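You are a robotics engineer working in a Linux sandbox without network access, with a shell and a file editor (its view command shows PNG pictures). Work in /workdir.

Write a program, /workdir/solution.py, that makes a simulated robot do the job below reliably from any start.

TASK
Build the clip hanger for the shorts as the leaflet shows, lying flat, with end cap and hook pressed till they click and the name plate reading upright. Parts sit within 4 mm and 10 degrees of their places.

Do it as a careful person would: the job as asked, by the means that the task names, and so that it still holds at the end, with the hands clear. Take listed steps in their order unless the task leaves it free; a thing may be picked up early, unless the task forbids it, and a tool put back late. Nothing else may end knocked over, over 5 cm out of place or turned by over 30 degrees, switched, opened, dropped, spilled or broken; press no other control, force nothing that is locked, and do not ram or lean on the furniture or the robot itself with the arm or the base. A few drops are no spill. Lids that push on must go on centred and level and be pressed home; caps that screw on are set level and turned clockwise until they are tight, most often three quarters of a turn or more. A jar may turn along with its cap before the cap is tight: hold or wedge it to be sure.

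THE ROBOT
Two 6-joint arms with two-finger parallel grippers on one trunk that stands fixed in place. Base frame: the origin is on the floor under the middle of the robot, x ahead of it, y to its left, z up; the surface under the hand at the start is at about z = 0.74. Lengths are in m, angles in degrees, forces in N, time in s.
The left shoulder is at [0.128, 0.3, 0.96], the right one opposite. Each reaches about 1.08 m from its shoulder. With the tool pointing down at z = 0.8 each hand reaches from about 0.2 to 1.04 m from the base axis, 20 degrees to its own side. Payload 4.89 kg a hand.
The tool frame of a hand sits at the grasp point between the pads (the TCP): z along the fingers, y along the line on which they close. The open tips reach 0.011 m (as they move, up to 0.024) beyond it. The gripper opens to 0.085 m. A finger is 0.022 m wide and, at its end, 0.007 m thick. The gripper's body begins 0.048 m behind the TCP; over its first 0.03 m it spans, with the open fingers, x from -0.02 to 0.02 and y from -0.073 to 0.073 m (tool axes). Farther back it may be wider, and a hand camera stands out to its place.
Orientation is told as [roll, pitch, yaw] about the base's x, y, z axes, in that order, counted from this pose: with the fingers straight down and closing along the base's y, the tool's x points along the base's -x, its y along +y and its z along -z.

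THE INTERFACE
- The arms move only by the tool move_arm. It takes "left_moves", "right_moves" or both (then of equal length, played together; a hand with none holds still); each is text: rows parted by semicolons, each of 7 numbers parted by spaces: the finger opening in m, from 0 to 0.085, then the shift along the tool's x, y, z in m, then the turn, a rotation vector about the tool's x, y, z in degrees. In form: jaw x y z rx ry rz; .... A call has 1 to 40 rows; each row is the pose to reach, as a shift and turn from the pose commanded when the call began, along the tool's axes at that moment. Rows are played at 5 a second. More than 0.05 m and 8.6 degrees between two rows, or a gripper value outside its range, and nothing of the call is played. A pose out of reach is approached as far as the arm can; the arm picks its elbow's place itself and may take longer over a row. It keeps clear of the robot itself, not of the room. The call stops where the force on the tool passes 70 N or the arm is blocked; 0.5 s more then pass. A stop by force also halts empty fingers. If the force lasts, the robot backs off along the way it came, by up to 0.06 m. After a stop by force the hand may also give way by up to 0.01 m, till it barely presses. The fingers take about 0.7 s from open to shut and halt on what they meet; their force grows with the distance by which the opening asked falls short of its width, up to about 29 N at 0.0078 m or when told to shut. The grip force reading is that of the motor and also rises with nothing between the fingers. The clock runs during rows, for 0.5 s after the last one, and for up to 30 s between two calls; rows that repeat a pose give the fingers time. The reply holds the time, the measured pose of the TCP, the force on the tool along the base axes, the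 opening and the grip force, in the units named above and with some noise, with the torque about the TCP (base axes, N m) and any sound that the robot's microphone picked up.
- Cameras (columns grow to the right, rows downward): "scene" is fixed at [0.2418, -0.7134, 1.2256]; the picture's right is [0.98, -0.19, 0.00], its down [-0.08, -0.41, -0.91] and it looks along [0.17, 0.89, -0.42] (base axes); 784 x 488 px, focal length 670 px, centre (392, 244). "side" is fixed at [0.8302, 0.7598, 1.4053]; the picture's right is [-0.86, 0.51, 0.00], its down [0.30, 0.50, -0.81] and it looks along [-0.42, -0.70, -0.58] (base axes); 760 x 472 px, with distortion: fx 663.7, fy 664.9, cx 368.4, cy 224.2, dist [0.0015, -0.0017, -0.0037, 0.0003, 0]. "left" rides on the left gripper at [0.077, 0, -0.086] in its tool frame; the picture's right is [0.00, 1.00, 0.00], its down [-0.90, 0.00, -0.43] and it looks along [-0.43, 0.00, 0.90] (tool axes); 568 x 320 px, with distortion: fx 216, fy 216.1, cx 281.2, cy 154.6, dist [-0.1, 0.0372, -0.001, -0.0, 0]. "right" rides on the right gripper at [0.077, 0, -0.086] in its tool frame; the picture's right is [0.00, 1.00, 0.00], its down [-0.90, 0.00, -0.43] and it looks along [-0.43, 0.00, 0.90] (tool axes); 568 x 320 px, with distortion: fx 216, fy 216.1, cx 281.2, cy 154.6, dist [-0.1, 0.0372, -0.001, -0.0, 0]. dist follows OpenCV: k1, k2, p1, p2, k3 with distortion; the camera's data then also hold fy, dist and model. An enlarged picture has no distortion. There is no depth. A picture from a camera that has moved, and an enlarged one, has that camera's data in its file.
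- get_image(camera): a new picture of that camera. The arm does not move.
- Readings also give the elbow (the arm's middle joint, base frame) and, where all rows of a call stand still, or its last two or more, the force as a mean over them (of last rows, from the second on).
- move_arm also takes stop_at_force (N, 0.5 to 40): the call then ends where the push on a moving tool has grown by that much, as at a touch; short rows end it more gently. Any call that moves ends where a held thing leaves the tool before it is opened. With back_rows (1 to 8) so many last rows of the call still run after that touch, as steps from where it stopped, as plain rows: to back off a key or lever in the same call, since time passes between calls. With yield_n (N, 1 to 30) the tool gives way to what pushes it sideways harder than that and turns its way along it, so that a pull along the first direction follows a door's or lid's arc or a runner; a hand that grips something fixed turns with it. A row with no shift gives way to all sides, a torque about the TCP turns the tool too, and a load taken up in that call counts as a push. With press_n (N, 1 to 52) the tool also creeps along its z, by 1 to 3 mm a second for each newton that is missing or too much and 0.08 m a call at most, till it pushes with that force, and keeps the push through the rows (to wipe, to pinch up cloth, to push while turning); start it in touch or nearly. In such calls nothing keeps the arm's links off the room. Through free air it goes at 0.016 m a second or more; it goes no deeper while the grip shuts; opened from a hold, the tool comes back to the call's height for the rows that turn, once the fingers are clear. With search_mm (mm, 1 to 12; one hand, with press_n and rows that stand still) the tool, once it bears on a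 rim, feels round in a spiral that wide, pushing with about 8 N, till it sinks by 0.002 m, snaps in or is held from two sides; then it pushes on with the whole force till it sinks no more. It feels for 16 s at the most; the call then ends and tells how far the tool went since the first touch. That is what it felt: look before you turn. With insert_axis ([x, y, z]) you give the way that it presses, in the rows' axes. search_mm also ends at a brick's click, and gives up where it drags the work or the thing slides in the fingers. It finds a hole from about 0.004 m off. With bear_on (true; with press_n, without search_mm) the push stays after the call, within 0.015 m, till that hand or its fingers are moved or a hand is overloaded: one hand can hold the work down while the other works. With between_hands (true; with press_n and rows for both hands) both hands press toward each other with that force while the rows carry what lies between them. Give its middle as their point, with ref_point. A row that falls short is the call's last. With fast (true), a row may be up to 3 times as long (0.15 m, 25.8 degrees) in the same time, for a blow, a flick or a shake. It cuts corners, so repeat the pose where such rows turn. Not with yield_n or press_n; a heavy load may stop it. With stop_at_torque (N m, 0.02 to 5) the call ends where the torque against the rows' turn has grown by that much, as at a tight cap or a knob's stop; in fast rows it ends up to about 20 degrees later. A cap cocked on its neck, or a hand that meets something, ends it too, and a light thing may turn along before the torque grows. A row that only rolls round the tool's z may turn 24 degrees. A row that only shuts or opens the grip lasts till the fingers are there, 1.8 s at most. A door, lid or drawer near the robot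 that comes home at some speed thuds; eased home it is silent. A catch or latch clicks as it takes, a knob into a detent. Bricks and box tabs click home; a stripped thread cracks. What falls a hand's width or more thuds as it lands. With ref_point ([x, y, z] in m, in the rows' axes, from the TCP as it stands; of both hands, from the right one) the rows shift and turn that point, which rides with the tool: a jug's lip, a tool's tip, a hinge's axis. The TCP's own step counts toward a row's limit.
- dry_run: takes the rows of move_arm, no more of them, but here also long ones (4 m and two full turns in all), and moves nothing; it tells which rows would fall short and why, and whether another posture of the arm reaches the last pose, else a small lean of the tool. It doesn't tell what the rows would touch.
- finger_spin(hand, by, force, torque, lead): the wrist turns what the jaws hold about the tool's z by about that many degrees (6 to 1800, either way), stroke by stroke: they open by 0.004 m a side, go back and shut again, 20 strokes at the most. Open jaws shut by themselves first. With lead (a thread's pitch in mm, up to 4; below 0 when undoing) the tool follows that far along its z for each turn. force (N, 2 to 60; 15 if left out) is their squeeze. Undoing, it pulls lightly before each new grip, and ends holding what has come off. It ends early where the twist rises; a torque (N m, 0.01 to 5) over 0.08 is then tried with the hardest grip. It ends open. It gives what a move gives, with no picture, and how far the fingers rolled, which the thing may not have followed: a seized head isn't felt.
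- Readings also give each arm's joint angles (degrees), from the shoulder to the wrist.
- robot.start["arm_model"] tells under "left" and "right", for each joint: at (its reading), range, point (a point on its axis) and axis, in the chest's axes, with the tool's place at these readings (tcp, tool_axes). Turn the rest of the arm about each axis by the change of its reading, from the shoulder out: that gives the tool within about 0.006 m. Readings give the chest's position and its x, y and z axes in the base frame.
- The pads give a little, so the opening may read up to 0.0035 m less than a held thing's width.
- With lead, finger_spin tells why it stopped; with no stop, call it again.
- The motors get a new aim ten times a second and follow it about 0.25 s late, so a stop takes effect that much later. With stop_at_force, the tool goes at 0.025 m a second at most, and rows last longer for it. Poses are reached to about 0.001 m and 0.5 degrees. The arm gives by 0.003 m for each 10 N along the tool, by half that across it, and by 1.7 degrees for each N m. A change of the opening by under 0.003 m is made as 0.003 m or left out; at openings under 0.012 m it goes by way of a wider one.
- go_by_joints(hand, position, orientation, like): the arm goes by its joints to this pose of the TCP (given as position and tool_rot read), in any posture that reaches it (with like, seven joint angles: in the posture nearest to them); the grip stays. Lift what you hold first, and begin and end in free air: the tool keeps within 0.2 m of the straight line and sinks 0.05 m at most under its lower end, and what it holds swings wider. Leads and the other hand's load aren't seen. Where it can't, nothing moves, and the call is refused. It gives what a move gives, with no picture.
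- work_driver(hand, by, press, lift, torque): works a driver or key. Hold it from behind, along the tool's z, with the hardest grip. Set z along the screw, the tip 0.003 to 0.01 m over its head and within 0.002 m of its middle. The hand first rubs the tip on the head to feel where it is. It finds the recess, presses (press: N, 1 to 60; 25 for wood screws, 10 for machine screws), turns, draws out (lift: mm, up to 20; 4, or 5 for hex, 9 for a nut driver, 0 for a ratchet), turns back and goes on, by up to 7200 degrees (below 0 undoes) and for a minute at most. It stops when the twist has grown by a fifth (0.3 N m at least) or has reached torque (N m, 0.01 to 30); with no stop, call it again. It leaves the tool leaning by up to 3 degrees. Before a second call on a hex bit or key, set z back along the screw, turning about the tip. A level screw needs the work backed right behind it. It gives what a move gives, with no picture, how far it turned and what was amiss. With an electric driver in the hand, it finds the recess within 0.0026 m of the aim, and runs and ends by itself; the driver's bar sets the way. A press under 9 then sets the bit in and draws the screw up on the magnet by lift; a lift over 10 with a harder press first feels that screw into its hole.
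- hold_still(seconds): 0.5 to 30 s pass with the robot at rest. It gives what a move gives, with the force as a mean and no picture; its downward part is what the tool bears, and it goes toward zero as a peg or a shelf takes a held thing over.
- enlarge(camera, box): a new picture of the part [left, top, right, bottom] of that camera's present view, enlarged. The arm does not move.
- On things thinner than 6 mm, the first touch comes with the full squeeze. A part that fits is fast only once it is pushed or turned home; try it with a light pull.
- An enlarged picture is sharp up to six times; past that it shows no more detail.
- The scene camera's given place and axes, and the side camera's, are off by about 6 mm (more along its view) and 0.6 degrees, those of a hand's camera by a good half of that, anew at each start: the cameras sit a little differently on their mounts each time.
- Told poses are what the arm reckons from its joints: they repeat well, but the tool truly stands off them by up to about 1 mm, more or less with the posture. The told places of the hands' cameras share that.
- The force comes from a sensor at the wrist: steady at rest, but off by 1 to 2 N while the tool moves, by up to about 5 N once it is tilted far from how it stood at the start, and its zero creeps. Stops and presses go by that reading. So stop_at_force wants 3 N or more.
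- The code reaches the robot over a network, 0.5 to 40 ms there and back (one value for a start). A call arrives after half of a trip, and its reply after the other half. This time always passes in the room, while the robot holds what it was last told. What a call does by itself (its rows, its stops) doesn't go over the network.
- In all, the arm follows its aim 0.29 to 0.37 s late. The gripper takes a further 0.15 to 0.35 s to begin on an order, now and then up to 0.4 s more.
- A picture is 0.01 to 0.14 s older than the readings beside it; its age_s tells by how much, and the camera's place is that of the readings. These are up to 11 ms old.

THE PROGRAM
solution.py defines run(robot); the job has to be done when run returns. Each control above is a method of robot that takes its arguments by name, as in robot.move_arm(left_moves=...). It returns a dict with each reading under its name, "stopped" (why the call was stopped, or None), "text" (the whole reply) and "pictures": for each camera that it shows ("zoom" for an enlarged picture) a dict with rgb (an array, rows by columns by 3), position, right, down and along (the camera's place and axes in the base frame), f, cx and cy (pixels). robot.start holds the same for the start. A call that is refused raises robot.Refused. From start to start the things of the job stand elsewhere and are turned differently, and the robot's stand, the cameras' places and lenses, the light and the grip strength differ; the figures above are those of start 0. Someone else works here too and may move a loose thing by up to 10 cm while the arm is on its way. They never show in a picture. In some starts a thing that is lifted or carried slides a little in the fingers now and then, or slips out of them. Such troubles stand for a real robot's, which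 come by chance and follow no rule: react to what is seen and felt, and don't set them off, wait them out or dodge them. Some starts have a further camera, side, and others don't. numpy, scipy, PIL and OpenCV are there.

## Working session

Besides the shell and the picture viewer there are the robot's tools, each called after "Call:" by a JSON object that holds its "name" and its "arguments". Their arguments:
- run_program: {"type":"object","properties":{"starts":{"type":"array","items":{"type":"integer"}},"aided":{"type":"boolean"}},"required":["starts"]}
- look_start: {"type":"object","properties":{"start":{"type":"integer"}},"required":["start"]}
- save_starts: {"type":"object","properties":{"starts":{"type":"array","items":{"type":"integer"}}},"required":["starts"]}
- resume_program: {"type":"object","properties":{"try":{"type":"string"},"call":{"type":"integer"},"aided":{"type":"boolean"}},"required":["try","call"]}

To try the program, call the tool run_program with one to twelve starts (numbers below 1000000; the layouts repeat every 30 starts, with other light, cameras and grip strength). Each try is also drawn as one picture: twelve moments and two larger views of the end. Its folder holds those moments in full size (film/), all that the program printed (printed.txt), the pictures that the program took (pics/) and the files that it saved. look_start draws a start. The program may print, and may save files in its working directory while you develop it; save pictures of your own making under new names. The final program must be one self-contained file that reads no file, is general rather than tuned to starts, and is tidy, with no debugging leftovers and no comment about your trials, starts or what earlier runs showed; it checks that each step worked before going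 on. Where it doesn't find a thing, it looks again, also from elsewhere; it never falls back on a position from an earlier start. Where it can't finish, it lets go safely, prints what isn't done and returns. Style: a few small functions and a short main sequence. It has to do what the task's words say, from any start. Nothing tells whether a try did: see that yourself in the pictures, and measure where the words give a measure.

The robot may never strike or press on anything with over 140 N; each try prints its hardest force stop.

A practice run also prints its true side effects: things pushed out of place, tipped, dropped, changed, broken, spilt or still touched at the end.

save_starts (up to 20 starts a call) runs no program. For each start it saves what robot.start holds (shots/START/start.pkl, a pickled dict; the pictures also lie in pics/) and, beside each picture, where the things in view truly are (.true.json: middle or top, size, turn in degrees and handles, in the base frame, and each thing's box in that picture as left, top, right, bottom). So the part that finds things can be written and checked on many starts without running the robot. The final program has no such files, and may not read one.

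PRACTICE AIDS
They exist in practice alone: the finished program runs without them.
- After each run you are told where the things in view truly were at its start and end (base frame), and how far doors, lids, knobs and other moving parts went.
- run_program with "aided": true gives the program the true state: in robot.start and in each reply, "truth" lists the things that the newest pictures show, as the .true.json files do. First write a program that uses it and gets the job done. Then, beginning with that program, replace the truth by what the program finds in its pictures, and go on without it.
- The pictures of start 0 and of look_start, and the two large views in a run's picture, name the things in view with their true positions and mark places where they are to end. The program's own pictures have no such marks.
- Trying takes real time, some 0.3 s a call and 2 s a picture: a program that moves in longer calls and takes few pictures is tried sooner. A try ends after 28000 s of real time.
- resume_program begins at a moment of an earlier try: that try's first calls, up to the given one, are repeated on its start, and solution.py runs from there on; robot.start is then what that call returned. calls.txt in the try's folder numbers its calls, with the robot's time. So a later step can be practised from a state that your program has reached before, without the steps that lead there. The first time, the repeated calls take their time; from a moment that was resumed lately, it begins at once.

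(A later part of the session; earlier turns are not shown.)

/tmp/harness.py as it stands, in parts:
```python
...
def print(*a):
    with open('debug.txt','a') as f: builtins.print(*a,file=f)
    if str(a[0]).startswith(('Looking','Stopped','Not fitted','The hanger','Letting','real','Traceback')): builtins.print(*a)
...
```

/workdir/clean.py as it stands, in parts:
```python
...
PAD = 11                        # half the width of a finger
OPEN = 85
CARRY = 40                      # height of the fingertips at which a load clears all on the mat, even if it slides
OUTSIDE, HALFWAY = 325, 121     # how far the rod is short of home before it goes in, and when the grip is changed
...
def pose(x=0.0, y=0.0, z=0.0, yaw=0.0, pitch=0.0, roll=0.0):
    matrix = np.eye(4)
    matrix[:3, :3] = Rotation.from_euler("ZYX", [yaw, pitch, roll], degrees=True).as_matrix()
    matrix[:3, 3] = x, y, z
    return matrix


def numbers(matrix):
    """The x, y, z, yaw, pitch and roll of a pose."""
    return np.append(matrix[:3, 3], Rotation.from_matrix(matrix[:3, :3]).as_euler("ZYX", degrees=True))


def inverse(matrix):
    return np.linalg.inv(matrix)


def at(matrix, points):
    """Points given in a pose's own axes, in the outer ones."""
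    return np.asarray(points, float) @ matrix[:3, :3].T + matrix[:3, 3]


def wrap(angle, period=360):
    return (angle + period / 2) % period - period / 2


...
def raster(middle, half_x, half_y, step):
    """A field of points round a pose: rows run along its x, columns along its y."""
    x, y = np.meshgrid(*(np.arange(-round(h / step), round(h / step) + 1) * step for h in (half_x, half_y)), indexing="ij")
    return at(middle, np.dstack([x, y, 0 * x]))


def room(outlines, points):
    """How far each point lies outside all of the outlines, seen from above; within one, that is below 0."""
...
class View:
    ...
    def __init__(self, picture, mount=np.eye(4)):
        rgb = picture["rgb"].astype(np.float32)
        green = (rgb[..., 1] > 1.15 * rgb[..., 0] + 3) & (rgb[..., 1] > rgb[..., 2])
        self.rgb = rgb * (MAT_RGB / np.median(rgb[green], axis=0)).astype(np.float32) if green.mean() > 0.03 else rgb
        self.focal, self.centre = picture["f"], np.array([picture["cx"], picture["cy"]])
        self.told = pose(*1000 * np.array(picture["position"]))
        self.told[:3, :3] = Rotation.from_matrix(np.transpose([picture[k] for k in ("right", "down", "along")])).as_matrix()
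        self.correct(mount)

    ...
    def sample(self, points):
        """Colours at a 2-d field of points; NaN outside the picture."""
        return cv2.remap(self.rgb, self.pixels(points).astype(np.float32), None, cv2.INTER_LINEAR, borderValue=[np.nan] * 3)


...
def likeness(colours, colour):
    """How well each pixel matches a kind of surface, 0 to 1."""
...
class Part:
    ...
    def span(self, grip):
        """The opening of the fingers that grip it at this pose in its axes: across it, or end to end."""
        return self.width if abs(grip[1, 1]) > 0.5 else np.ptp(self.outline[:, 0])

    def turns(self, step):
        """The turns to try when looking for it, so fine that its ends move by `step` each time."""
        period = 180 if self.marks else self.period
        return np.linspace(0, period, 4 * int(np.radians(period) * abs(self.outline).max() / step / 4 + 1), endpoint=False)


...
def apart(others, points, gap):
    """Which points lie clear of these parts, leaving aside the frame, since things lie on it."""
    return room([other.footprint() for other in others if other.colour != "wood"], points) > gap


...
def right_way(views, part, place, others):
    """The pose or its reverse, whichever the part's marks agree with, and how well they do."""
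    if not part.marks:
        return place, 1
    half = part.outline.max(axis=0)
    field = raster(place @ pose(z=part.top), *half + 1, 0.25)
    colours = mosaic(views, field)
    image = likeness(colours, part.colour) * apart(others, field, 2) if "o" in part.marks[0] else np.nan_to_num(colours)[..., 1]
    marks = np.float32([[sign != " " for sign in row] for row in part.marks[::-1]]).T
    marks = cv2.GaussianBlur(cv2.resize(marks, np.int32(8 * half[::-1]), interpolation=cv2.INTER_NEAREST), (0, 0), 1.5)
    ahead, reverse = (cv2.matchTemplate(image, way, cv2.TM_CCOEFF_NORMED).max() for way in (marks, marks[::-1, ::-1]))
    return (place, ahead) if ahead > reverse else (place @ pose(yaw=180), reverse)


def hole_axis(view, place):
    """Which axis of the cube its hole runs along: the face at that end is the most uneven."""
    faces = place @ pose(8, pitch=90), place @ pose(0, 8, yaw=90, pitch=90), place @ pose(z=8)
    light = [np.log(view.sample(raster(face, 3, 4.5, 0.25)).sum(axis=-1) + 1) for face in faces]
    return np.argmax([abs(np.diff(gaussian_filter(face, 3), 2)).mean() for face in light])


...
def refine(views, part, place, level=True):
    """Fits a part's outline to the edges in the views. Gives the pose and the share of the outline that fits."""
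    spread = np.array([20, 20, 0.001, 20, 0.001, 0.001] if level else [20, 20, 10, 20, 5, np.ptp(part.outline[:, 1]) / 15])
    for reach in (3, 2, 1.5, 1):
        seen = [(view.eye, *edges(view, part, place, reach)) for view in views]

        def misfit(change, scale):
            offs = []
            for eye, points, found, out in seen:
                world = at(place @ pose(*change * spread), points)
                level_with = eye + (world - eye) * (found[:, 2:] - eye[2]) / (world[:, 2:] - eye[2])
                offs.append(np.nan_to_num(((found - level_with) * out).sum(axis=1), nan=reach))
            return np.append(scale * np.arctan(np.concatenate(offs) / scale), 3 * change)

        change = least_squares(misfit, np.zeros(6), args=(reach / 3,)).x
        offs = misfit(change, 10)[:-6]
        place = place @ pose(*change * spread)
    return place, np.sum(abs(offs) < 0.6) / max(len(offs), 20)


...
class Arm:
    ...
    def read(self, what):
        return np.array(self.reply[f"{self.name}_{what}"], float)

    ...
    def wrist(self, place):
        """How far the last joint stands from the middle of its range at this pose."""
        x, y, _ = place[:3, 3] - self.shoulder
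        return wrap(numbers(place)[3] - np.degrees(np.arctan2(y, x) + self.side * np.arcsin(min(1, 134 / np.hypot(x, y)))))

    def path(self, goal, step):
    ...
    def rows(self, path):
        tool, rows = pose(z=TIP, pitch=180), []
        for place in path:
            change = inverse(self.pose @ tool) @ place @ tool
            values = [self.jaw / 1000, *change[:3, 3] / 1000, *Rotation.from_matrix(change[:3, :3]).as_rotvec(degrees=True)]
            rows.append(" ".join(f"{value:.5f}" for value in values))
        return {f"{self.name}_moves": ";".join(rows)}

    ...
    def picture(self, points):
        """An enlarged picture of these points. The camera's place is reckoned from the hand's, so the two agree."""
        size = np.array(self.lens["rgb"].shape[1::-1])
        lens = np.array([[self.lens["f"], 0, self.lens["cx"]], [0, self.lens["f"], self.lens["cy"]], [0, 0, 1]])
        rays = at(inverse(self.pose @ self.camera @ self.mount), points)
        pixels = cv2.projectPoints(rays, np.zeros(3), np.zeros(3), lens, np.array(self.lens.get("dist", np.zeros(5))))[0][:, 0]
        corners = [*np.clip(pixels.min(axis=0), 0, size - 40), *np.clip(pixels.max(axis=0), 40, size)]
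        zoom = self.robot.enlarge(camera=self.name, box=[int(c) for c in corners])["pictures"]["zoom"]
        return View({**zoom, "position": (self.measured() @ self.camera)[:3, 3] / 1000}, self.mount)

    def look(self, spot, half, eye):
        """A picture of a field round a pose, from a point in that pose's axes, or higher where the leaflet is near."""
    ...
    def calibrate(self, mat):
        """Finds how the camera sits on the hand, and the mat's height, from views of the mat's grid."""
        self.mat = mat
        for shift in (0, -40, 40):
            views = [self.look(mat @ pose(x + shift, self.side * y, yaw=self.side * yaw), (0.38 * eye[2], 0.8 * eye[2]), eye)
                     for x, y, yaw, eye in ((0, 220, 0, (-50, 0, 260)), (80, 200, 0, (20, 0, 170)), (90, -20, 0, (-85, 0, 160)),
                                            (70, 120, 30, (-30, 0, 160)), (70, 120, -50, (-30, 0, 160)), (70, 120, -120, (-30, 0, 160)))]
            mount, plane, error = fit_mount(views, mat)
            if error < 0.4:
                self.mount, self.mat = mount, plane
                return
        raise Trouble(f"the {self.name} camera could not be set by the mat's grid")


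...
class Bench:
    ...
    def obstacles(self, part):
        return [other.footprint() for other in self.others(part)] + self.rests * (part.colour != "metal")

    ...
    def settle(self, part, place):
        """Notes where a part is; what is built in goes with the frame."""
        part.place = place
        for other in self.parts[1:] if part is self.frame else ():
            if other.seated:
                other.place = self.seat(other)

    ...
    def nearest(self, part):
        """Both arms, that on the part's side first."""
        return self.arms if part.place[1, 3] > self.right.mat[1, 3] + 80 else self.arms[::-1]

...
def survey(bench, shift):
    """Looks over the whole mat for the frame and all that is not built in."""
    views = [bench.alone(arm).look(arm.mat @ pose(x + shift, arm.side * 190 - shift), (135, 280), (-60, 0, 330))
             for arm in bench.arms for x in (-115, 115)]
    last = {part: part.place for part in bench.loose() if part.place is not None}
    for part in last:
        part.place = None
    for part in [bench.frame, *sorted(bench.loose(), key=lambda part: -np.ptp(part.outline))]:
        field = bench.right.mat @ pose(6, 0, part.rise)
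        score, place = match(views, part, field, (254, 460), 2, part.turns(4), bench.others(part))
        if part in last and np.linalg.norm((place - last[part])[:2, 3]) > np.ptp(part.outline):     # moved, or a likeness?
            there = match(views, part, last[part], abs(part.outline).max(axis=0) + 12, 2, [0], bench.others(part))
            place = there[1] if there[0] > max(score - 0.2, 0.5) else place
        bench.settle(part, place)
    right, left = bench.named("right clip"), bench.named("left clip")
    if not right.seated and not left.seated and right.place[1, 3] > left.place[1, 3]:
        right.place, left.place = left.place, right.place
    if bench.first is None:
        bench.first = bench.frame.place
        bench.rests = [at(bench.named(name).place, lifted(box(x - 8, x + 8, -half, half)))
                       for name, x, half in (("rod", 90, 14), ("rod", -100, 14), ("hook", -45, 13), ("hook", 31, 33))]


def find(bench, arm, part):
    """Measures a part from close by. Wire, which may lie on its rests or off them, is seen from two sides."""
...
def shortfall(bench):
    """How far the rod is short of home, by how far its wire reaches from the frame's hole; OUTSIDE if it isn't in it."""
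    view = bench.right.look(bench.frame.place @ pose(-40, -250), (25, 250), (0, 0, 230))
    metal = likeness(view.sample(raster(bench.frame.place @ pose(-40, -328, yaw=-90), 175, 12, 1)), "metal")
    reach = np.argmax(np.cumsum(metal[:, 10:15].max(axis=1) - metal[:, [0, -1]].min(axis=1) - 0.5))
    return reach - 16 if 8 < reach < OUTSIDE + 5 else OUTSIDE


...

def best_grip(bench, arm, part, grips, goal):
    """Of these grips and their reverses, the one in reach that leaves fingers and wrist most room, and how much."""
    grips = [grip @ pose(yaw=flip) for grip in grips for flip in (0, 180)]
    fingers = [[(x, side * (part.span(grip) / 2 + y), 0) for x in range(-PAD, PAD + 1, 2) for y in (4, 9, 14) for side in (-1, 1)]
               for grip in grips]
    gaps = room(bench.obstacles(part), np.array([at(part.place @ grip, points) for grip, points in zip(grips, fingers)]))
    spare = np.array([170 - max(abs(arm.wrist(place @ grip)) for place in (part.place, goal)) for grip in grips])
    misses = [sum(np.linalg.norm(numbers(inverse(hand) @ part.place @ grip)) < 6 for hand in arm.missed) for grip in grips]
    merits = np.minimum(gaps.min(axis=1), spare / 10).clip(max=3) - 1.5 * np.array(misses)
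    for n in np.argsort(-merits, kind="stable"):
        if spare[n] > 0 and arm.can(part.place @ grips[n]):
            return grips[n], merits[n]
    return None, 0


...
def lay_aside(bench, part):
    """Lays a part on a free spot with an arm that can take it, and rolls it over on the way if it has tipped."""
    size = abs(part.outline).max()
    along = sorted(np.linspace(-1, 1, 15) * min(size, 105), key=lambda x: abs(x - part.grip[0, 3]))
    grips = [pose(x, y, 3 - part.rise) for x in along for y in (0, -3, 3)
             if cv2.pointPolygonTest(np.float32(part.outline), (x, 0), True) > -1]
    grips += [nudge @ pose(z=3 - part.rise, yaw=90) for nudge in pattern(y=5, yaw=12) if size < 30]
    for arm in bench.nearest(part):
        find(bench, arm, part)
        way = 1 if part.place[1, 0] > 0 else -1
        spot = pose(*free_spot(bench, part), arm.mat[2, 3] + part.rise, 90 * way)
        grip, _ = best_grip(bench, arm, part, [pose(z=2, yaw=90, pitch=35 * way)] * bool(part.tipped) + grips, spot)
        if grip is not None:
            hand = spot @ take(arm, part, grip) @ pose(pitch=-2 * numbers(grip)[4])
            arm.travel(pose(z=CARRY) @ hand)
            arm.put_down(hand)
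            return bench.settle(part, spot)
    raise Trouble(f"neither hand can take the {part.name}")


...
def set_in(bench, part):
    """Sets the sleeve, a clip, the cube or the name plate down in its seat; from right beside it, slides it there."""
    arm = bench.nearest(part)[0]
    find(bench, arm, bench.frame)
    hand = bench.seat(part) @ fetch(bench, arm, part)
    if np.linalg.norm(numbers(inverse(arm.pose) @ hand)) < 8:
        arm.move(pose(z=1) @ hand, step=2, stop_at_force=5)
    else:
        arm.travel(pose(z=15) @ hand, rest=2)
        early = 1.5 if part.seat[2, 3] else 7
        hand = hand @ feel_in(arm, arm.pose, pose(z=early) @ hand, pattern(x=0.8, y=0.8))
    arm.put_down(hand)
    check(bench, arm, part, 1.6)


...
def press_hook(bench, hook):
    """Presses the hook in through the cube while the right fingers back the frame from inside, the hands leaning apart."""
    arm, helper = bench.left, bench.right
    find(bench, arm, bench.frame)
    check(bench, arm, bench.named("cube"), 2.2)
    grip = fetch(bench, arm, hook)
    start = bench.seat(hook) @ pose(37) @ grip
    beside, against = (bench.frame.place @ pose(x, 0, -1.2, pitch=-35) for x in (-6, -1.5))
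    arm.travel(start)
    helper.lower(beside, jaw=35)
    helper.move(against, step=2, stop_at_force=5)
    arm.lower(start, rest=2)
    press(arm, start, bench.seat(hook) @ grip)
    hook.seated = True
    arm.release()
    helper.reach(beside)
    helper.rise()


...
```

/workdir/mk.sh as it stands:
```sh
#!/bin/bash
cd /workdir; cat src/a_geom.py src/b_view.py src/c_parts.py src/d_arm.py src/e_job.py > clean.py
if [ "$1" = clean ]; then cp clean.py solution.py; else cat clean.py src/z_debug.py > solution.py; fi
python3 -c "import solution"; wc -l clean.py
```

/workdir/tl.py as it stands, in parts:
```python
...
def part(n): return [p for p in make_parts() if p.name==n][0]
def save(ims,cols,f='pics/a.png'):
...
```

```bash
cd /workdir; python3 - <<'E'
def sub(p,a,b):
    s=open(p).read(); assert s.count(a)==1,(p,a); open(p,'w').write(s.replace(a,b))
sub('src/a_geom.py','''    x, y = np.meshgrid(*(np.arange(-round(h / step), round(h / step) + 1) * step for h in (half_x, half_y)), indexing="ij")
''','''    ticks = [np.arange(-round(half / step), round(half / step) + 1) * step for half in (half_x, half_y)]
    x, y = np.meshgrid(*ticks, indexing="ij")
''')
sub('src/b_view.py','''        self.told[:3, :3] = Rotation.from_matrix(np.transpose([picture[k] for k in ("right", "down", "along")])).as_matrix()
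''','''        axes = np.transpose([picture[axis] for axis in ("right", "down", "along")])
        self.told[:3, :3] = Rotation.from_matrix(axes).as_matrix()
''')
sub('src/b_view.py','''        return cv2.remap(self.rgb, self.pixels(points).astype(np.float32), None, cv2.INTER_LINEAR, borderValue=[np.nan] * 3)
''','''        pixels = self.pixels(points).astype(np.float32)
        return cv2.remap(self.rgb, pixels, None, cv2.INTER_LINEAR, borderValue=[np.nan] * 3)
''')
sub('src/c_parts.py','''        return np.linspace(0, period, 4 * int(np.radians(period) * abs(self.outline).max() / step / 4 + 1), endpoint=False)
''','''        count = 4 * int(np.radians(period) * abs(self.outline).max() / step / 4 + 1)
        return np.linspace(0, period, count, endpoint=False)
''')
sub('src/c_parts.py','''    image = likeness(colours, part.colour) * apart(others, field, 2) if "o" in part.marks[0] else np.nan_to_num(colours)[..., 1]
''','''    by_shape = "o" in part.marks[0]
    image = likeness(colours, part.colour) * apart(others, field, 2) if by_shape else np.nan_to_num(colours)[..., 1]
''')
sub('src/c_parts.py','''    spread = np.array([20, 20, 0.001, 20, 0.001, 0.001] if level else [20, 20, 10, 20, 5, np.ptp(part.outline[:, 1]) / 15])
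''','''    height, pitch, roll = (0.001,) * 3 if level else (10, 5, np.ptp(part.outline[:, 1]) / 15)
    spread = np.array([20, 20, height, 20, pitch, roll])        # how freely each number of the pose may change
''')
sub('src/d_arm.py','''        return wrap(numbers(place)[3] - np.degrees(np.arctan2(y, x) + self.side * np.arcsin(min(1, 134 / np.hypot(x, y)))))
''','''        heading = np.arctan2(y, x) + self.side * np.arcsin(min(1, WRIST_OFFSET / np.hypot(x, y)))
        return wrap(numbers(place)[3] - np.degrees(heading))
''')
sub('src/a_geom.py','''OPEN = 85
''','''OPEN = 85                       # the fingers' widest opening
WRIST_OFFSET = 134              # how far the wrist stands beside the plane of the arm
''')
sub('src/d_arm.py','''            values = [self.jaw / 1000, *change[:3, 3] / 1000, *Rotation.from_matrix(change[:3, :3]).as_rotvec(degrees=True)]
            rows.append(" ".join(f"{value:.5f}" for value in values))
''','''            turn = Rotation.from_matrix(change[:3, :3]).as_rotvec(degrees=True)
            rows.append(" ".join(f"{value:.5f}" for value in (self.jaw / 1000, *change[:3, 3] / 1000, *turn)))
''')
sub('src/d_arm.py','''        pixels = cv2.projectPoints(rays, np.zeros(3), np.zeros(3), lens, np.array(self.lens.get("dist", np.zeros(5))))[0][:, 0]
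''','''        distortion = np.array(self.lens.get("dist", np.zeros(5)))
        pixels = cv2.projectPoints(rays, np.zeros(3), np.zeros(3), lens, distortion)[0][:, 0]
''')
sub('src/d_arm.py','''        for shift in (0, -40, 40):
            views = [self.look(mat @ pose(x + shift, self.side * y, yaw=self.side * yaw), (0.38 * eye[2], 0.8 * eye[2]), eye)
                     for x, y, yaw, eye in ((0, 220, 0, (-50, 0, 260)), (80, 200, 0, (20, 0, 170)), (90, -20, 0, (-85, 0, 160)),
                                            (70, 120, 30, (-30, 0, 160)), (70, 120, -50, (-30, 0, 160)), (70, 120, -120, (-30, 0, 160)))]
''','''        sights = [(0, 220, 0, -50, 260), (80, 200, 0, 20, 170), (90, -20, 0, -85, 160),
                  *[(70, 120, yaw, -30, 160) for yaw in (30, -50, -120)]]
        for shift in (0, -40, 40):
            views = [self.look(mat @ pose(x + shift, self.side * y, yaw=self.side * yaw),
                               (0.38 * height, 0.8 * height), (ahead, 0, height))
                     for x, y, yaw, ahead, height in sights]
''')
sub('src/e_job.py','''        if part in last and np.linalg.norm((place - last[part])[:2, 3]) > np.ptp(part.outline):     # moved, or a likeness?
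            there =''','''        if part in last and np.linalg.norm((place - last[part])[:2, 3]) > np.ptp(part.outline):
            # either it was moved, or something else looks like it
            there =''')
sub('src/e_job.py','''"""How far the rod is short of home, by how far its wire reaches from the frame's hole; OUTSIDE if it isn't in it."""''','''"""How far the rod is short of home, by how far it sticks out of the frame's hole; OUTSIDE if it isn't in it."""''')
sub('src/e_job.py','''def best_grip(bench, arm, part, grips, goal):
''','''def finger_points(part, grip):
    """Points that the opened fingers cover at a grip."""
    return at(part.place @ grip, [(x, side * (part.span(grip) / 2 + y), 0)
                                  for x in range(-PAD, PAD + 1, 2) for y in (4, 9, 14) for side in (-1, 1)])


def best_grip(bench, arm, part, grips, goal):
''')
sub('src/e_job.py','''    fingers = [[(x, side * (part.span(grip) / 2 + y), 0) for x in range(-PAD, PAD + 1, 2) for y in (4, 9, 14) for side in (-1, 1)]
               for grip in grips]
    gaps = room(bench.obstacles(part), np.array([at(part.place @ grip, points) for grip, points in zip(grips, fingers)]))
''','''    gaps = room(bench.obstacles(part), np.array([finger_points(part, grip) for grip in grips]))
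''')
sub('src/e_job.py','''    misses = [sum(np.linalg.norm(numbers(inverse(hand) @ part.place @ grip)) < 6 for hand in arm.missed) for grip in grips]
    merits = np.minimum(gaps.min(axis=1), spare / 10).clip(max=3) - 1.5 * np.array(misses)
''','''    misses = np.array([sum(distance(hand, part.place @ grip) < 6 for hand in arm.missed) for grip in grips])
    merits = np.minimum(gaps.min(axis=1), spare / 10).clip(max=3) - 1.5 * misses
''')
sub('src/e_job.py','''    if np.linalg.norm(numbers(inverse(arm.pose) @ hand)) < 8:
''','''    if distance(arm.pose, hand) < 8:
''')
sub('src/a_geom.py','''def at(matrix, points):
''','''def distance(one, other):
    """How far two poses are apart, a degree counting as a millimetre."""
    return np.linalg.norm(numbers(inverse(one) @ other))


def at(matrix, points):
''')
sub('src/e_job.py','''"""Presses the hook in through the cube while the right fingers back the frame from inside, the hands leaning apart."""''','''"""Presses the hook in through the cube while the right fingers, leaning away, back the frame from inside."""''')
sub('src/e_job.py','''    for arm in bench.nearest(part):
        find(bench, arm, part)
        way''','''    for arm in bench.nearest(part):
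        find(bench, arm, part)
        way''')
E
./mk.sh clean; awk 'length>120' clean.py; sed -n 1,32p clean.py; grep -n "def find" -A31 clean.py | tail -32
```

```text
989 clean.py
"""Builds the clip hanger of the leaflet, lying flat on the green mat.

Lengths are in mm and angles in degrees. A pose is a 4 x 4 matrix. The frame's own x points
to the hook and its y to the end cap; every other part is gripped across its own y.
"""
from collections import Counter
from contextlib import suppress
from dataclasses import dataclass

import cv2
import numpy as np
from scipy.ndimage import gaussian_filter, gaussian_filter1d
from scipy.optimize import least_squares
from scipy.spatial.transform import Rotation

TABLE = 740                     # about where the work surface is
MAT = (210, 340, 6)             # half depth, half width and thickness of the mat
MAT_RGB = np.array([75.0, 115.0, 95.0])
GRID = 20                       # spacing of the lines on the mat
CONTRAST = np.array([[0.3, 1, 0], [0.4, -1, 1], [0.3, 0, -1]])   # brightness and two colour differences
TIP = 24                        # from the TCP to the tips of nearly shut fingers
PAD = 11                        # half the width of a finger
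OPEN = 85                       # the fingers' widest opening
WRIST_OFFSET = 134              # how far the wrist stands beside the plane of the arm
CARRY = 40                      # height of the fingertips at which a load clears all on the mat, even if it slides
OUTSIDE, HALFWAY = 325, 121     # how far the rod is short of home before it goes in, and when the grip is changed


class Trouble(Exception):
    """A step did not go as planned."""


654:def find(bench, arm, part):
655-    """Measures a part from close by. Wire, which may lie on its rests or off them, is seen from two sides."""
656-    on_top = room(bench.obstacles(part), part.place[:3, 3]) < 0
657-    rise = part.seat[2, 3] + bench.frame.rise if part.seated else part.rise + 2 * bench.frame.rise * on_top
658-    spot = pose(*part.place[:2, 3], arm.mat[2, 3] + rise)
659-    half = abs(part.footprint() - spot[:3, 3]).max(axis=0)[:2] + 22
660-    height = max(150, half[0] / 0.38, half[1] / 1.05)
661-    sides = (0.3, -0.3) if part.colour == "metal" else (0,)
662-    views = [bench.alone(arm).look(spot, half, height * (part.place[:3, 1] * side + [0, 0, 1])) for side in sides]
663-    large = np.ptp(part.outline) > 100
664-    turns = numbers(part.place)[3] + np.arange(-10, 10.1, 1) if large else part.turns(1.5)
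665-    score, place = match(views, part, spot, half, 1 if large else 0.5, turns, bench.others(part))
666-    place, share = refine(views, part, place)
667-    if part.colour == "metal":
668-        leaning, better = refine(views, part, place, level=False)
669-        if abs(at(leaning, lifted(part.outline))[:, 2] - spot[2, 3]).max() > 2.5:
670-            place, share = leaning, better
671-    place, agreement = right_way(views, part, place, bench.others(part))
672-    part.tipped = agreement < 0.35 if part.name == "name plate" else "clip" in part.name and max(score, share) < 0.75
673-    plain = score > 0.25 and share > 0.5 and not part.tipped
674-    askew = score > 0.35 and not part.seated and np.linalg.norm((place - spot)[:3, 3]) < 15
675-    if not plain and not askew:
676-        raise Trouble(f"the {part.name} is not where it was")
677-    if part.name == "cube":
678-        place = max((place @ pose(yaw=yaw) for yaw in (0, 90, 180, 270)),
679-                    key=lambda turned: room(bench.obstacles(part), at(turned, [(20, 8, 0), (8, 20, 0)])).min())
680-        sideways = spot @ pose(yaw=90 * arm.side)
681-        axis = hole_axis(arm.look(sideways, half, at(inverse(sideways) @ place, [70, 70, 150])), place)
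682-        place, part.tipped = place @ pose(yaw=90 * axis), axis == 2
683-    bench.settle(part, place)
684-
685-
```

```bash
cd /workdir; python3 - <<'E'
def sub(p,a,b):
    s=open(p).read(); assert s.count(a)==1,(p,a); open(p,'w').write(s.replace(a,b))
sub('src/e_job.py','''    if part.name == "cube":
        place = max((place @ pose(yaw=yaw) for yaw in (0, 90, 180, 270)),
                    key=lambda turned: room(bench.obstacles(part), at(turned, [(20, 8, 0), (8, 20, 0)])).min())
        sideways = spot @ pose(yaw=90 * arm.side)
        axis = hole_axis(arm.look(sideways, half, at(inverse(sideways) @ place, [70, 70, 150])), place)
        place, part.tipped = place @ pose(yaw=90 * axis), axis == 2
    bench.settle(part, place)
''','''    bench.settle(part, place)
    if part.name == "cube":
        find_hole(bench, arm, part, spot, half)


def find_hole(bench, arm, cube, spot, half):
    """Looks at the cube across its freest corner and lays its x along its hole. With the hole upright it has tipped."""
    place = max((cube.place @ pose(yaw=yaw) for yaw in (0, 90, 180, 270)),
                key=lambda turned: room(bench.obstacles(cube), at(turned, [(20, 8, 0), (8, 20, 0)])).min())
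    sideways = spot @ pose(yaw=90 * arm.side)
    axis = hole_axis(arm.look(sideways, half, at(inverse(sideways) @ place, [70, 70, 150])), place)
    cube.place, cube.tipped = place @ pose(yaw=90 * axis), axis == 2
''')
E
./mk.sh; awk 'length>120' clean.py
```

```text
994 clean.py
```

Call:
{"name": "run_program", "arguments": {"starts": [240,242,243,245,247,248,249,252,255,257,258,259], "aided": true}}

```text
start 240: the program ran to its end; ended at 463 s after 267 calls; force stops 0; side effects: none; picture: runs/044_start240/film.png
truly, at the start (base frame, m): waistband clip middle [0.373, 0.288, 0.754], turned -163.0 degrees; waistband clip middle [0.226, -0.075, 0.754], turned 176.0 degrees; non-slip sleeve middle [0.317, 0.11, 0.754], turned 178.0 degrees; hanger rod middle [0.262, 0.06, 0.759], turned -180.0 degrees; size cube middle [0.41, -0.16, 0.754], turned -90.0 degrees; name plate middle [0.577, -0.215, 0.752], turned 149.0 degrees; rod end cap middle [0.322, 0.33, 0.753], turned 90.0 degrees; swivel hook middle [0.534, 0.32, 0.756], turned -90.0 degrees; clip hanger leaflet middle [0.771, 0.079, 0.873], turned -87.0 degrees; wooden hanger frame middle [0.44, 0.08, 0.754], turned -90.0 degrees; green project board middle [0.432, 0.08, 0.75], turned -90.0 degrees
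truly, at the end (base frame, m): waistband clip middle [0.388, 0.2, 0.754], turned -90.0 degrees; waistband clip middle [0.388, -0.044, 0.754], turned -90.0 degrees; non-slip sleeve middle [0.398, 0.078, 0.754], turned -8.0 degrees; hanger rod middle [0.399, 0.076, 0.753], turned -180.0 degrees; size cube middle [0.497, 0.078, 0.754], turned -90.0 degrees; name plate middle [0.46, 0.078, 0.763], turned -90.0 degrees; rod end cap middle [0.399, 0.242, 0.753], turned 0.0 degrees; swivel hook middle [0.53, 0.078, 0.754], turned -90.0 degrees
The hanger is built.
real 756 moves 195 pics 50

start 242: the program ran to its end; ended at 488 s after 280 calls; force stops 0; side effects: none; picture: runs/044_start242/film.png
truly, at the start (base frame, m): waistband clip middle [0.305, 0.305, 0.754], turned -8.0 degrees; waistband clip middle [0.659, -0.159, 0.754], turned -40.0 degrees; non-slip sleeve middle [0.367, 0.06, 0.754], turned 176.0 degrees; hanger rod middle [0.312, 0.01, 0.759], turned -180.0 degrees; size cube middle [0.46, -0.21, 0.754], turned -90.0 degrees; name plate middle [0.476, -0.159, 0.752], turned 9.0 degrees; rod end cap middle [0.372, 0.28, 0.753], turned 90.0 degrees; swivel hook middle [0.584, 0.27, 0.756], turned -90.0 degrees; wooden hanger frame middle [0.49, 0.03, 0.754], turned -90.0 degrees; green project board middle [0.482, 0.03, 0.75], turned -90.0 degrees; clip hanger leaflet middle [0.812, 0.032, 0.873], turned -90.0 degrees
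truly, at the end (base frame, m): waistband clip middle [0.438, 0.151, 0.754], turned -90.0 degrees; waistband clip middle [0.439, -0.094, 0.754], turned -90.0 degrees; non-slip sleeve middle [0.449, 0.028, 0.754], turned -8.0 degrees; hanger rod middle [0.449, 0.025, 0.753], turned -180.0 degrees; size cube middle [0.548, 0.028, 0.754], turned -90.0 degrees; name plate middle [0.511, 0.028, 0.763], turned -90.0 degrees; rod end cap middle [0.449, 0.191, 0.753], turned 0.0 degrees; swivel hook middle [0.581, 0.028, 0.754], turned -90.0 degrees
The hanger is built.
real 822 moves 206 pics 51

start 243: the program ran to its end; ended at 450 s after 266 calls; force stops 0; side effects: none; picture: runs/044_start243/film.png
truly, at the start (base frame, m): waistband clip middle [0.65, 0.167, 0.754], turned -15.0 degrees; waistband clip middle [0.513, -0.199, 0.754], turned -33.0 degrees; non-slip sleeve middle [0.367, 0.06, 0.754], turned -176.0 degrees; hanger rod middle [0.312, 0.01, 0.759], turned -180.0 degrees; size cube middle [0.46, -0.21, 0.754], turned -90.0 degrees; name plate middle [0.507, -0.305, 0.752], turned 16.0 degrees; rod end cap middle [0.372, 0.28, 0.753], turned 90.0 degrees; swivel hook middle [0.584, 0.27, 0.756], turned -90.0 degrees; wooden hanger frame middle [0.49, 0.03, 0.754], turned -90.0 degrees; green project board middle [0.482, 0.03, 0.75], turned -90.0 degrees; clip hanger leaflet middle [0.825, 0.029, 0.873], turned -94.0 degrees
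truly, at the end (base frame, m): waistband clip middle [0.44, 0.15, 0.754], turned -90.0 degrees; waistband clip middle [0.438, -0.094, 0.754], turned -90.0 degrees; non-slip sleeve middle [0.449, 0.028, 0.754], turned -8.0 degrees; hanger rod middle [0.449, 0.025, 0.753], turned 180.0 degrees; size cube middle [0.548, 0.027, 0.754], turned -90.0 degrees; name plate middle [0.511, 0.027, 0.763], turned -91.0 degrees; rod end cap middle [0.451, 0.191, 0.753], turned 0.0 degrees; swivel hook middle [0.581, 0.027, 0.754], turned -90.0 degrees
The hanger is built.
real 728 moves 194 pics 50

start 245: the program ran to its end; ended at 457 s after 269 calls; force stops 0; side effects: none; picture: runs/044_start245/film.png
truly, at the start (base frame, m): waistband clip middle [0.599, 0.293, 0.754], turned 57.0 degrees; waistband clip middle [0.524, -0.229, 0.754], turned -53.0 degrees; non-slip sleeve middle [0.317, 0.01, 0.754], turned 172.0 degrees; hanger rod middle [0.262, -0.04, 0.759], turned -180.0 degrees; size cube middle [0.41, -0.26, 0.754], turned -90.0 degrees; name plate middle [0.602, -0.178, 0.752], turned -139.0 degrees; rod end cap middle [0.322, 0.23, 0.753], turned 90.0 degrees; swivel hook middle [0.534, 0.22, 0.756], turned -90.0 degrees; wooden hanger frame middle [0.44, -0.02, 0.754], turned -90.0 degrees; clip hanger leaflet middle [0.766, -0.021, 0.873], turned -91.0 degrees; green project board middle [0.432, -0.02, 0.75], turned -90.0 degrees
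truly, at the end (base frame, m): waistband clip middle [0.389, 0.1, 0.754], turned -90.0 degrees; waistband clip middle [0.389, -0.144, 0.754], turned -90.0 degrees; non-slip sleeve middle [0.399, -0.022, 0.754], turned -5.0 degrees; hanger rod middle [0.4, -0.024, 0.753], turned -180.0 degrees; size cube middle [0.498, -0.021, 0.754], turned 90.0 degrees; name plate middle [0.461, -0.022, 0.763], turned -90.0 degrees; rod end cap middle [0.4, 0.142, 0.753], turned 0.0 degrees; swivel hook middle [0.531, -0.022, 0.754], turned -90.0 degrees
The hanger is built.
real 771 moves 197 pics 50

start 247: the program ran to its end; ended at 647 s after 523 calls; force stops 0; side effects: none; picture: runs/044_start247/film.png
truly, at the start (base frame, m): waistband clip middle [0.54, 0.152, 0.754], turned 136.0 degrees; waistband clip middle [0.269, -0.271, 0.754], turned -5.0 degrees; non-slip sleeve middle [0.317, 0.06, 0.754], turned -177.0 degrees; hanger rod middle [0.262, 0.011, 0.759], turned -180.0 degrees; size cube middle [0.41, -0.21, 0.754], turned -90.0 degrees; name plate middle [0.352, -0.168, 0.752], turned 95.0 degrees; rod end cap middle [0.322, 0.28, 0.753], turned 90.0 degrees; swivel hook middle [0.534, 0.27, 0.756], turned -90.0 degrees; clip hanger leaflet middle [0.767, 0.038, 0.873], turned -90.0 degrees; wooden hanger frame middle [0.44, 0.03, 0.754], turned -90.0 degrees; green project board middle [0.432, 0.03, 0.75], turned -90.0 degrees
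truly, at the end (base frame, m): waistband clip middle [0.39, 0.153, 0.754], turned -90.0 degrees; waistband clip middle [0.388, -0.091, 0.754], turned -90.0 degrees; non-slip sleeve middle [0.399, 0.031, 0.754], turned -13.0 degrees; hanger rod middle [0.4, 0.029, 0.753], turned 180.0 degrees; size cube middle [0.499, 0.031, 0.754], turned -90.0 degrees; name plate middle [0.461, 0.032, 0.763], turned -91.0 degrees; rod end cap middle [0.401, 0.195, 0.753], turned 179.0 degrees; swivel hook middle [0.531, 0.031, 0.754], turned -90.0 degrees
Looking again: the sleeve is not where it was
Looking again: the right hand lost its load
Looking again: the left clip is off its place
Looking again: the right hand lost its load
The hanger is built.
real 1034 moves 262 pics 78

start 248: the program ran to its end; ended at 453 s after 265 calls; force stops 0; side effects: none; picture: runs/044_start248/film.png
truly, at the start (base frame, m): waistband clip middle [0.321, 0.245, 0.754], turned 78.0 degrees; waistband clip middle [0.518, -0.263, 0.754], turned 106.0 degrees; non-slip sleeve middle [0.367, 0.06, 0.754], turned -179.0 degrees; hanger rod middle [0.312, 0.01, 0.759], turned -180.0 degrees; size cube middle [0.46, -0.21, 0.754], turned -90.0 degrees; name plate middle [0.643, -0.174, 0.752], turned 15.0 degrees; rod end cap middle [0.372, 0.28, 0.753], turned 90.0 degrees; swivel hook middle [0.584, 0.27, 0.756], turned -90.0 degrees; wooden hanger frame middle [0.49, 0.03, 0.754], turned -90.0 degrees; green project board middle [0.482, 0.03, 0.75], turned -90.0 degrees; clip hanger leaflet middle [0.813, 0.061, 0.873], turned -89.0 degrees
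truly, at the end (base frame, m): waistband clip middle [0.438, 0.15, 0.754], turned -90.0 degrees; waistband clip middle [0.438, -0.094, 0.754], turned -90.0 degrees; non-slip sleeve middle [0.448, 0.028, 0.754], turned -7.0 degrees; hanger rod middle [0.449, 0.026, 0.753], turned -180.0 degrees; size cube middle [0.547, 0.029, 0.754], turned -90.0 degrees; name plate middle [0.51, 0.028, 0.763], turned -90.0 degrees; rod end cap middle [0.449, 0.192, 0.753], turned 0.0 degrees; swivel hook middle [0.58, 0.029, 0.754], turned -90.0 degrees
The hanger is built.
real 784 moves 193 pics 50

start 249: the program ran to its end; ended at 513 s after 333 calls; force stops 0; side effects: none; picture: runs/044_start249/film.png
truly, at the start (base frame, m): waistband clip middle [0.55, 0.283, 0.754], turned -57.0 degrees; waistband clip middle [0.547, -0.007, 0.754], turned -38.0 degrees; non-slip sleeve middle [0.317, 0.01, 0.754], turned 168.0 degrees; hanger rod middle [0.262, -0.04, 0.759], turned -180.0 degrees; size cube middle [0.41, -0.26, 0.754], turned -90.0 degrees; name plate middle [0.344, -0.24, 0.752], turned -121.0 degrees; rod end cap middle [0.322, 0.23, 0.753], turned 90.0 degrees; swivel hook middle [0.534, 0.22, 0.756], turned -90.0 degrees; clip hanger leaflet middle [0.761, -0.087, 0.873], turned -90.0 degrees; wooden hanger frame middle [0.44, -0.02, 0.754], turned -90.0 degrees; green project board middle [0.432, -0.02, 0.75], turned -90.0 degrees
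truly, at the end (base frame, m): waistband clip middle [0.388, 0.1, 0.754], turned -90.0 degrees; waistband clip middle [0.388, -0.144, 0.754], turned -90.0 degrees; non-slip sleeve middle [0.398, -0.022, 0.754], turned -3.0 degrees; hanger rod middle [0.399, -0.025, 0.753], turned 180.0 degrees; size cube middle [0.497, -0.023, 0.754], turned 90.0 degrees; name plate middle [0.46, -0.023, 0.763], turned -90.0 degrees; rod end cap middle [0.399, 0.141, 0.753], turned 0.0 degrees; swivel hook middle [0.53, -0.023, 0.754], turned -90.0 degrees
Looking again: the left hand missed its grip
The hanger is built.
real 822 moves 217 pics 58

start 252: the program ran to its end; ended at 457 s after 264 calls; force stops 0; side effects: none; picture: runs/044_start252/film.png
truly, at the start (base frame, m): waistband clip middle [0.532, 0.301, 0.754], turned -91.0 degrees; waistband clip middle [0.642, -0.346, 0.754], turned 26.0 degrees; non-slip sleeve middle [0.417, 0.01, 0.754], turned 178.0 degrees; hanger rod middle [0.362, -0.04, 0.759], turned -180.0 degrees; size cube middle [0.51, -0.26, 0.754], turned -90.0 degrees; name plate middle [0.421, -0.158, 0.752], turned 169.0 degrees; rod end cap middle [0.422, 0.23, 0.753], turned 90.0 degrees; swivel hook middle [0.634, 0.22, 0.756], turned -90.0 degrees; wooden hanger frame middle [0.54, -0.02, 0.754], turned -90.0 degrees; green project board middle [0.532, -0.02, 0.75], turned -90.0 degrees; clip hanger leaflet middle [0.86, -0.086, 0.873], turned -88.0 degrees
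truly, at the end (base frame, m): waistband clip middle [0.488, 0.102, 0.754], turned -90.0 degrees; waistband clip middle [0.488, -0.143, 0.754], turned -90.0 degrees; non-slip sleeve middle [0.498, -0.021, 0.754], turned -1.0 degrees; hanger rod middle [0.499, -0.024, 0.753], turned 180.0 degrees; size cube middle [0.597, -0.021, 0.754], turned 90.0 degrees; name plate middle [0.56, -0.021, 0.763], turned -90.0 degrees; rod end cap middle [0.499, 0.142, 0.753], turned 0.0 degrees; swivel hook middle [0.63, -0.021, 0.754], turned -90.0 degrees
The hanger is built.
real 730 moves 192 pics 50

start 255: the program ran to its end; ended at 537 s after 298 calls; force stops 0; side effects: none; picture: runs/044_start255/film.png
truly, at the start (base frame, m): waistband clip middle [0.777, 0.271, 0.754], turned 175.0 degrees; waistband clip middle [0.666, -0.352, 0.754], turned -76.0 degrees; non-slip sleeve middle [0.567, -0.04, 0.754], turned 180.0 degrees; hanger rod middle [0.512, -0.09, 0.759], turned -180.0 degrees; size cube middle [0.66, -0.31, 0.754], turned -90.0 degrees; name plate middle [0.593, -0.352, 0.752], turned 132.0 degrees; rod end cap middle [0.572, 0.18, 0.753], turned 90.0 degrees; swivel hook middle [0.784, 0.17, 0.756], turned -90.0 degrees; wooden hanger frame middle [0.69, -0.07, 0.754], turned -90.0 degrees; green project board middle [0.682, -0.07, 0.75], turned -90.0 degrees
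truly, at the end (base frame, m): waistband clip middle [0.638, 0.05, 0.754], turned -90.0 degrees; waistband clip middle [0.637, -0.194, 0.754], turned -90.0 degrees; non-slip sleeve middle [0.648, -0.072, 0.754], turned -5.0 degrees; hanger rod middle [0.648, -0.075, 0.753], turned -180.0 degrees; size cube middle [0.747, -0.073, 0.754], turned 90.0 degrees; name plate middle [0.71, -0.072, 0.763], turned -90.0 degrees; rod end cap middle [0.648, 0.091, 0.753], turned 2.0 degrees; swivel hook middle [0.78, -0.073, 0.754], turned -90.0 degrees
Looking again: the left clip is off its place
The hanger is built.
real 843 moves 215 pics 57

start 257: the program ran to its end; ended at 479 s after 278 calls; force stops 0; side effects: none; picture: runs/044_start257/film.png
truly, at the start (base frame, m): waistband clip middle [0.348, 0.126, 0.754], turned -42.0 degrees; waistband clip middle [0.564, -0.363, 0.754], turned 138.0 degrees; non-slip sleeve middle [0.367, -0.04, 0.754], turned -179.0 degrees; hanger rod middle [0.312, -0.089, 0.759], turned -180.0 degrees; size cube middle [0.46, -0.31, 0.754], turned -90.0 degrees; name plate middle [0.453, -0.247, 0.752], turned -169.0 degrees; rod end cap middle [0.372, 0.18, 0.753], turned 90.0 degrees; swivel hook middle [0.584, 0.17, 0.756], turned -90.0 degrees; clip hanger leaflet middle [0.802, -0.121, 0.873], turned -90.0 degrees; wooden hanger frame middle [0.49, -0.07, 0.754], turned -90.0 degrees; green project board middle [0.482, -0.07, 0.75], turned -90.0 degrees
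truly, at the end (base frame, m): waistband clip middle [0.438, 0.05, 0.754], turned -90.0 degrees; waistband clip middle [0.438, -0.194, 0.754], turned -90.0 degrees; non-slip sleeve middle [0.448, -0.072, 0.754], turned -8.0 degrees; hanger rod middle [0.449, -0.074, 0.753], turned 180.0 degrees; size cube middle [0.547, -0.072, 0.754], turned 90.0 degrees; name plate middle [0.51, -0.072, 0.763], turned -90.0 degrees; rod end cap middle [0.449, 0.092, 0.753], turned 0.0 degrees; swivel hook middle [0.58, -0.073, 0.754], turned -90.0 degrees; blue denim shorts middle [0.516, 0.82, 0.745], its own corners (two of the hem, then the upper outer ends) [[0.754, 1.137, 0.753], [0.754, 0.504, 0.748], [0.275, 0.622, 0.747], [0.276, 1.015, 0.757]], the middle of its top edge [0.275, 0.821, 0.744], 100% lying open
The hanger is built.
real 809 moves 204 pics 51

start 258: the program ran to its end; ended at 591 s after 333 calls; force stops 0; side effects: none; picture: runs/044_start258/film.png
truly, at the start (base frame, m): waistband clip middle [0.634, 0.322, 0.754], turned -82.0 degrees; waistband clip middle [0.528, -0.298, 0.754], turned 139.0 degrees; non-slip sleeve middle [0.367, 0.06, 0.754], turned -179.0 degrees; hanger rod middle [0.312, 0.01, 0.759], turned -180.0 degrees; size cube middle [0.46, -0.21, 0.754], turned -90.0 degrees; name plate middle [0.432, -0.296, 0.752], turned -174.0 degrees; rod end cap middle [0.372, 0.28, 0.753], turned 90.0 degrees; swivel hook middle [0.584, 0.27, 0.756], turned -90.0 degrees; wooden hanger frame middle [0.49, 0.03, 0.754], turned -90.0 degrees; green project board middle [0.482, 0.03, 0.75], turned -90.0 degrees; clip hanger leaflet middle [0.818, -0.011, 0.873], turned -85.0 degrees
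truly, at the end (base frame, m): waistband clip middle [0.438, 0.15, 0.754], turned -90.0 degrees; waistband clip middle [0.437, -0.094, 0.754], turned -90.0 degrees; non-slip sleeve middle [0.448, 0.028, 0.754], turned -8.0 degrees; hanger rod middle [0.448, 0.025, 0.753], turned 180.0 degrees; size cube middle [0.547, 0.027, 0.754], turned 90.0 degrees; name plate middle [0.509, 0.027, 0.763], turned -90.0 degrees; rod end cap middle [0.449, 0.191, 0.753], turned 179.0 degrees; swivel hook middle [0.58, 0.026, 0.754], turned -90.0 degrees
Looking again: the right hand lost its load
Looking again: the right hand lost its load
The hanger is built.
real 911 moves 235 pics 65

start 259: the program ran to its end; ended at 471 s after 277 calls; force stops 0; side effects: none; picture: runs/044_start259/film.png
truly, at the start (base frame, m): waistband clip middle [0.664, 0.126, 0.754], turned 175.0 degrees; waistband clip middle [0.59, -0.294, 0.754], turned -68.0 degrees; non-slip sleeve middle [0.367, 0.01, 0.754], turned -176.0 degrees; hanger rod middle [0.312, -0.04, 0.759], turned -180.0 degrees; size cube middle [0.46, -0.26, 0.754], turned -90.0 degrees; name plate middle [0.428, -0.317, 0.752], turned -47.0 degrees; rod end cap middle [0.372, 0.23, 0.753], turned 90.0 degrees; swivel hook middle [0.584, 0.22, 0.756], turned -90.0 degrees; clip hanger leaflet middle [0.819, 0.023, 0.873], turned -93.0 degrees; wooden hanger frame middle [0.49, -0.02, 0.754], turned -90.0 degrees; green project board middle [0.482, -0.02, 0.75], turned -90.0 degrees
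truly, at the end (base frame, m): waistband clip middle [0.438, 0.1, 0.754], turned -90.0 degrees; waistband clip middle [0.437, -0.144, 0.754], turned -90.0 degrees; non-slip sleeve middle [0.448, -0.022, 0.754], turned -6.0 degrees; hanger rod middle [0.448, -0.024, 0.753], turned 180.0 degrees; size cube middle [0.547, -0.022, 0.754], turned 90.0 degrees; name plate middle [0.51, -0.022, 0.763], turned -90.0 degrees; rod end cap middle [0.449, 0.142, 0.753], turned 180.0 degrees; swivel hook middle [0.58, -0.022, 0.754], turned -90.0 degrees
The hanger is built.
real 755 moves 203 pics 51
```

```bash
cd /workdir; ls pics | head -30; ls runs/00[1-3]*/ runs/00[1-3]*/pics | head -60; cat mp.py; grep AUDIT runs/044*/debug.txt | cut -c1-200
```

```text
a.png
cube15.png
drops.png
m.png
m123.png
m2.png
press5.png
runs/002_start0/:
calls.txt
film
film.png
pics
printed.txt
solution.py
z0.png
z1.png
z2.png
z3.png
z4.png
z5.png

runs/002_start0/pics:
000_left.json
000_left.png
000_right.json
000_right.png
000_scene.json
000_scene.png
000_side.json
000_side.png
001_zoom.json
001_zoom.png
002_zoom.json
002_zoom.png
003_zoom.json
003_zoom.png
004_zoom.json
004_zoom.png
005_zoom.json
005_zoom.png
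006_zoom.json
006_zoom.png

runs/003_start0/:
a0.pkl
a0.png
a1.pkl
a1.png
a2.pkl
a2.png
a3.pkl
a3.png
a4.pkl
a4.png
calls.txt
film
film.png
pics
printed.txt
solution.py

runs/003_start0/pics:
000_left.json
000_left.png
000_right.json
000_right.png
000_scene.json
import pickle,sys,numpy as np,cv2
ims=[]
for a in sys.argv[2:]:
    run,idx=a.split(':'); L=pickle.load(open(f'runs/{run}/log.pkl','rb'))
    for i in idx.split(','):
        im=L['pics'][int(i)][0]['rgb']; s=min(568/im.shape[1],400/im.shape[0]); im=cv2.resize(im,None,fx=s,fy=s)
        im=np.pad(im,((0,400-im.shape[0]),(0,568-im.shape[1]),(0,0))); cv2.putText(im,f'{run}:{i}',(5,20),0,0.6,(255,255,0),2); ims.append(im)
while len(ims)%3: ims.append(ims[0]*0)
cv2.imwrite(sys.argv[1],np.vstack([np.hstack(ims[i:i+3]) for i in range(0,len(ims),3)])[...,::-1])
runs/044_start247/debug.txt:   AUDIT t152 right [ 271.7 -249.9  748.5   85.     0.    -0. ] err [ 0.1  0.1  2.8 -0.   0.1  0. ] F [-0.3  0.   1.4] T [-0.02 -0.05  0.02] {'step': 5, 'stop_at_force': 5}
runs/044_start247/debug.txt:   AUDIT t154 right [ 271.7 -249.9  748.5   85.     0.    -0. ] err [ 0.1  0.1  2.7 -0.  -0.   0. ] F [-0.5  0.   1.5] T [-0.01 -0.07  0.01] {'jaw': 0, 'rest': 3} take/gras
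runs/044_start255/debug.txt:   AUDIT t178 left [600.6  88.6 963.4   0.1   0.7   0. ] err [ 0.4  0.6  2.9  0.1 -0.1 -0.2] F [-1.   1.3 -0.3] T [-0.17 -0.13 -0.02] {'jaw': 85, 'rest': 2} survey/look | '
runs/044_start255/debug.txt:   AUDIT t436 left [802.6 -70.7 784.7   0.   11.    0. ] err [-18.3   0.5   5.5   0.    0.   -0.2] F [ 0.1  1.2 -0.7] T [-0.19  0.03  0.04] {'jaw': 85, 'rest': 2} find/look
runs/044_start255/debug.txt:   AUDIT t440 left [816.9 -41.8 814.1  90.  -14.    0. ] err [ 1.3  2.1 -0.9 -0.6  0.3 -0.4] F [-0.6  0.3 -1. ] T [-0.03 -0.09 -0.01] {'jaw': 85, 'rest': 2} find_hole/look 
runs/044_start257/debug.txt:   AUDIT t168 left [ 420.  500. 1000.    0.    0.    0.] err [ 2.2 -0.7  1.2 -0.1  0.2  0.1] F [ 0.3 -0.3  0.8] T [ 0.03  0.04 -0.04] {'jaw': 85} stand_by/reach | 't: 167.6
```

```bash
cd /workdir; python3 - <<'E'
from PIL import Image
import glob
for f in sorted(glob.glob('runs/002_start0/z*.png')): print(f,Image.open(f).size)
ims=[Image.open(f).convert('RGB') for f in sorted(glob.glob('runs/002_start0/z*.png'))]
W=Image.new('RGB',(1560,1000))
for i,im in enumerate(ims):
    im.thumbnail((520,500)); W.paste(im,(520*(i%3),500*(i//3)))
W.save('/tmp/a.png')
E
python3 mp.py /tmp/b.png 044_start243:42,43,44,46,48,49
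```

```text
runs/002_start0/z0.png (784, 488)
runs/002_start0/z1.png (784, 488)
runs/002_start0/z2.png (784, 488)
runs/002_start0/z3.png (784, 488)
runs/002_start0/z4.png (784, 488)
runs/002_start0/z5.png (784, 488)
```

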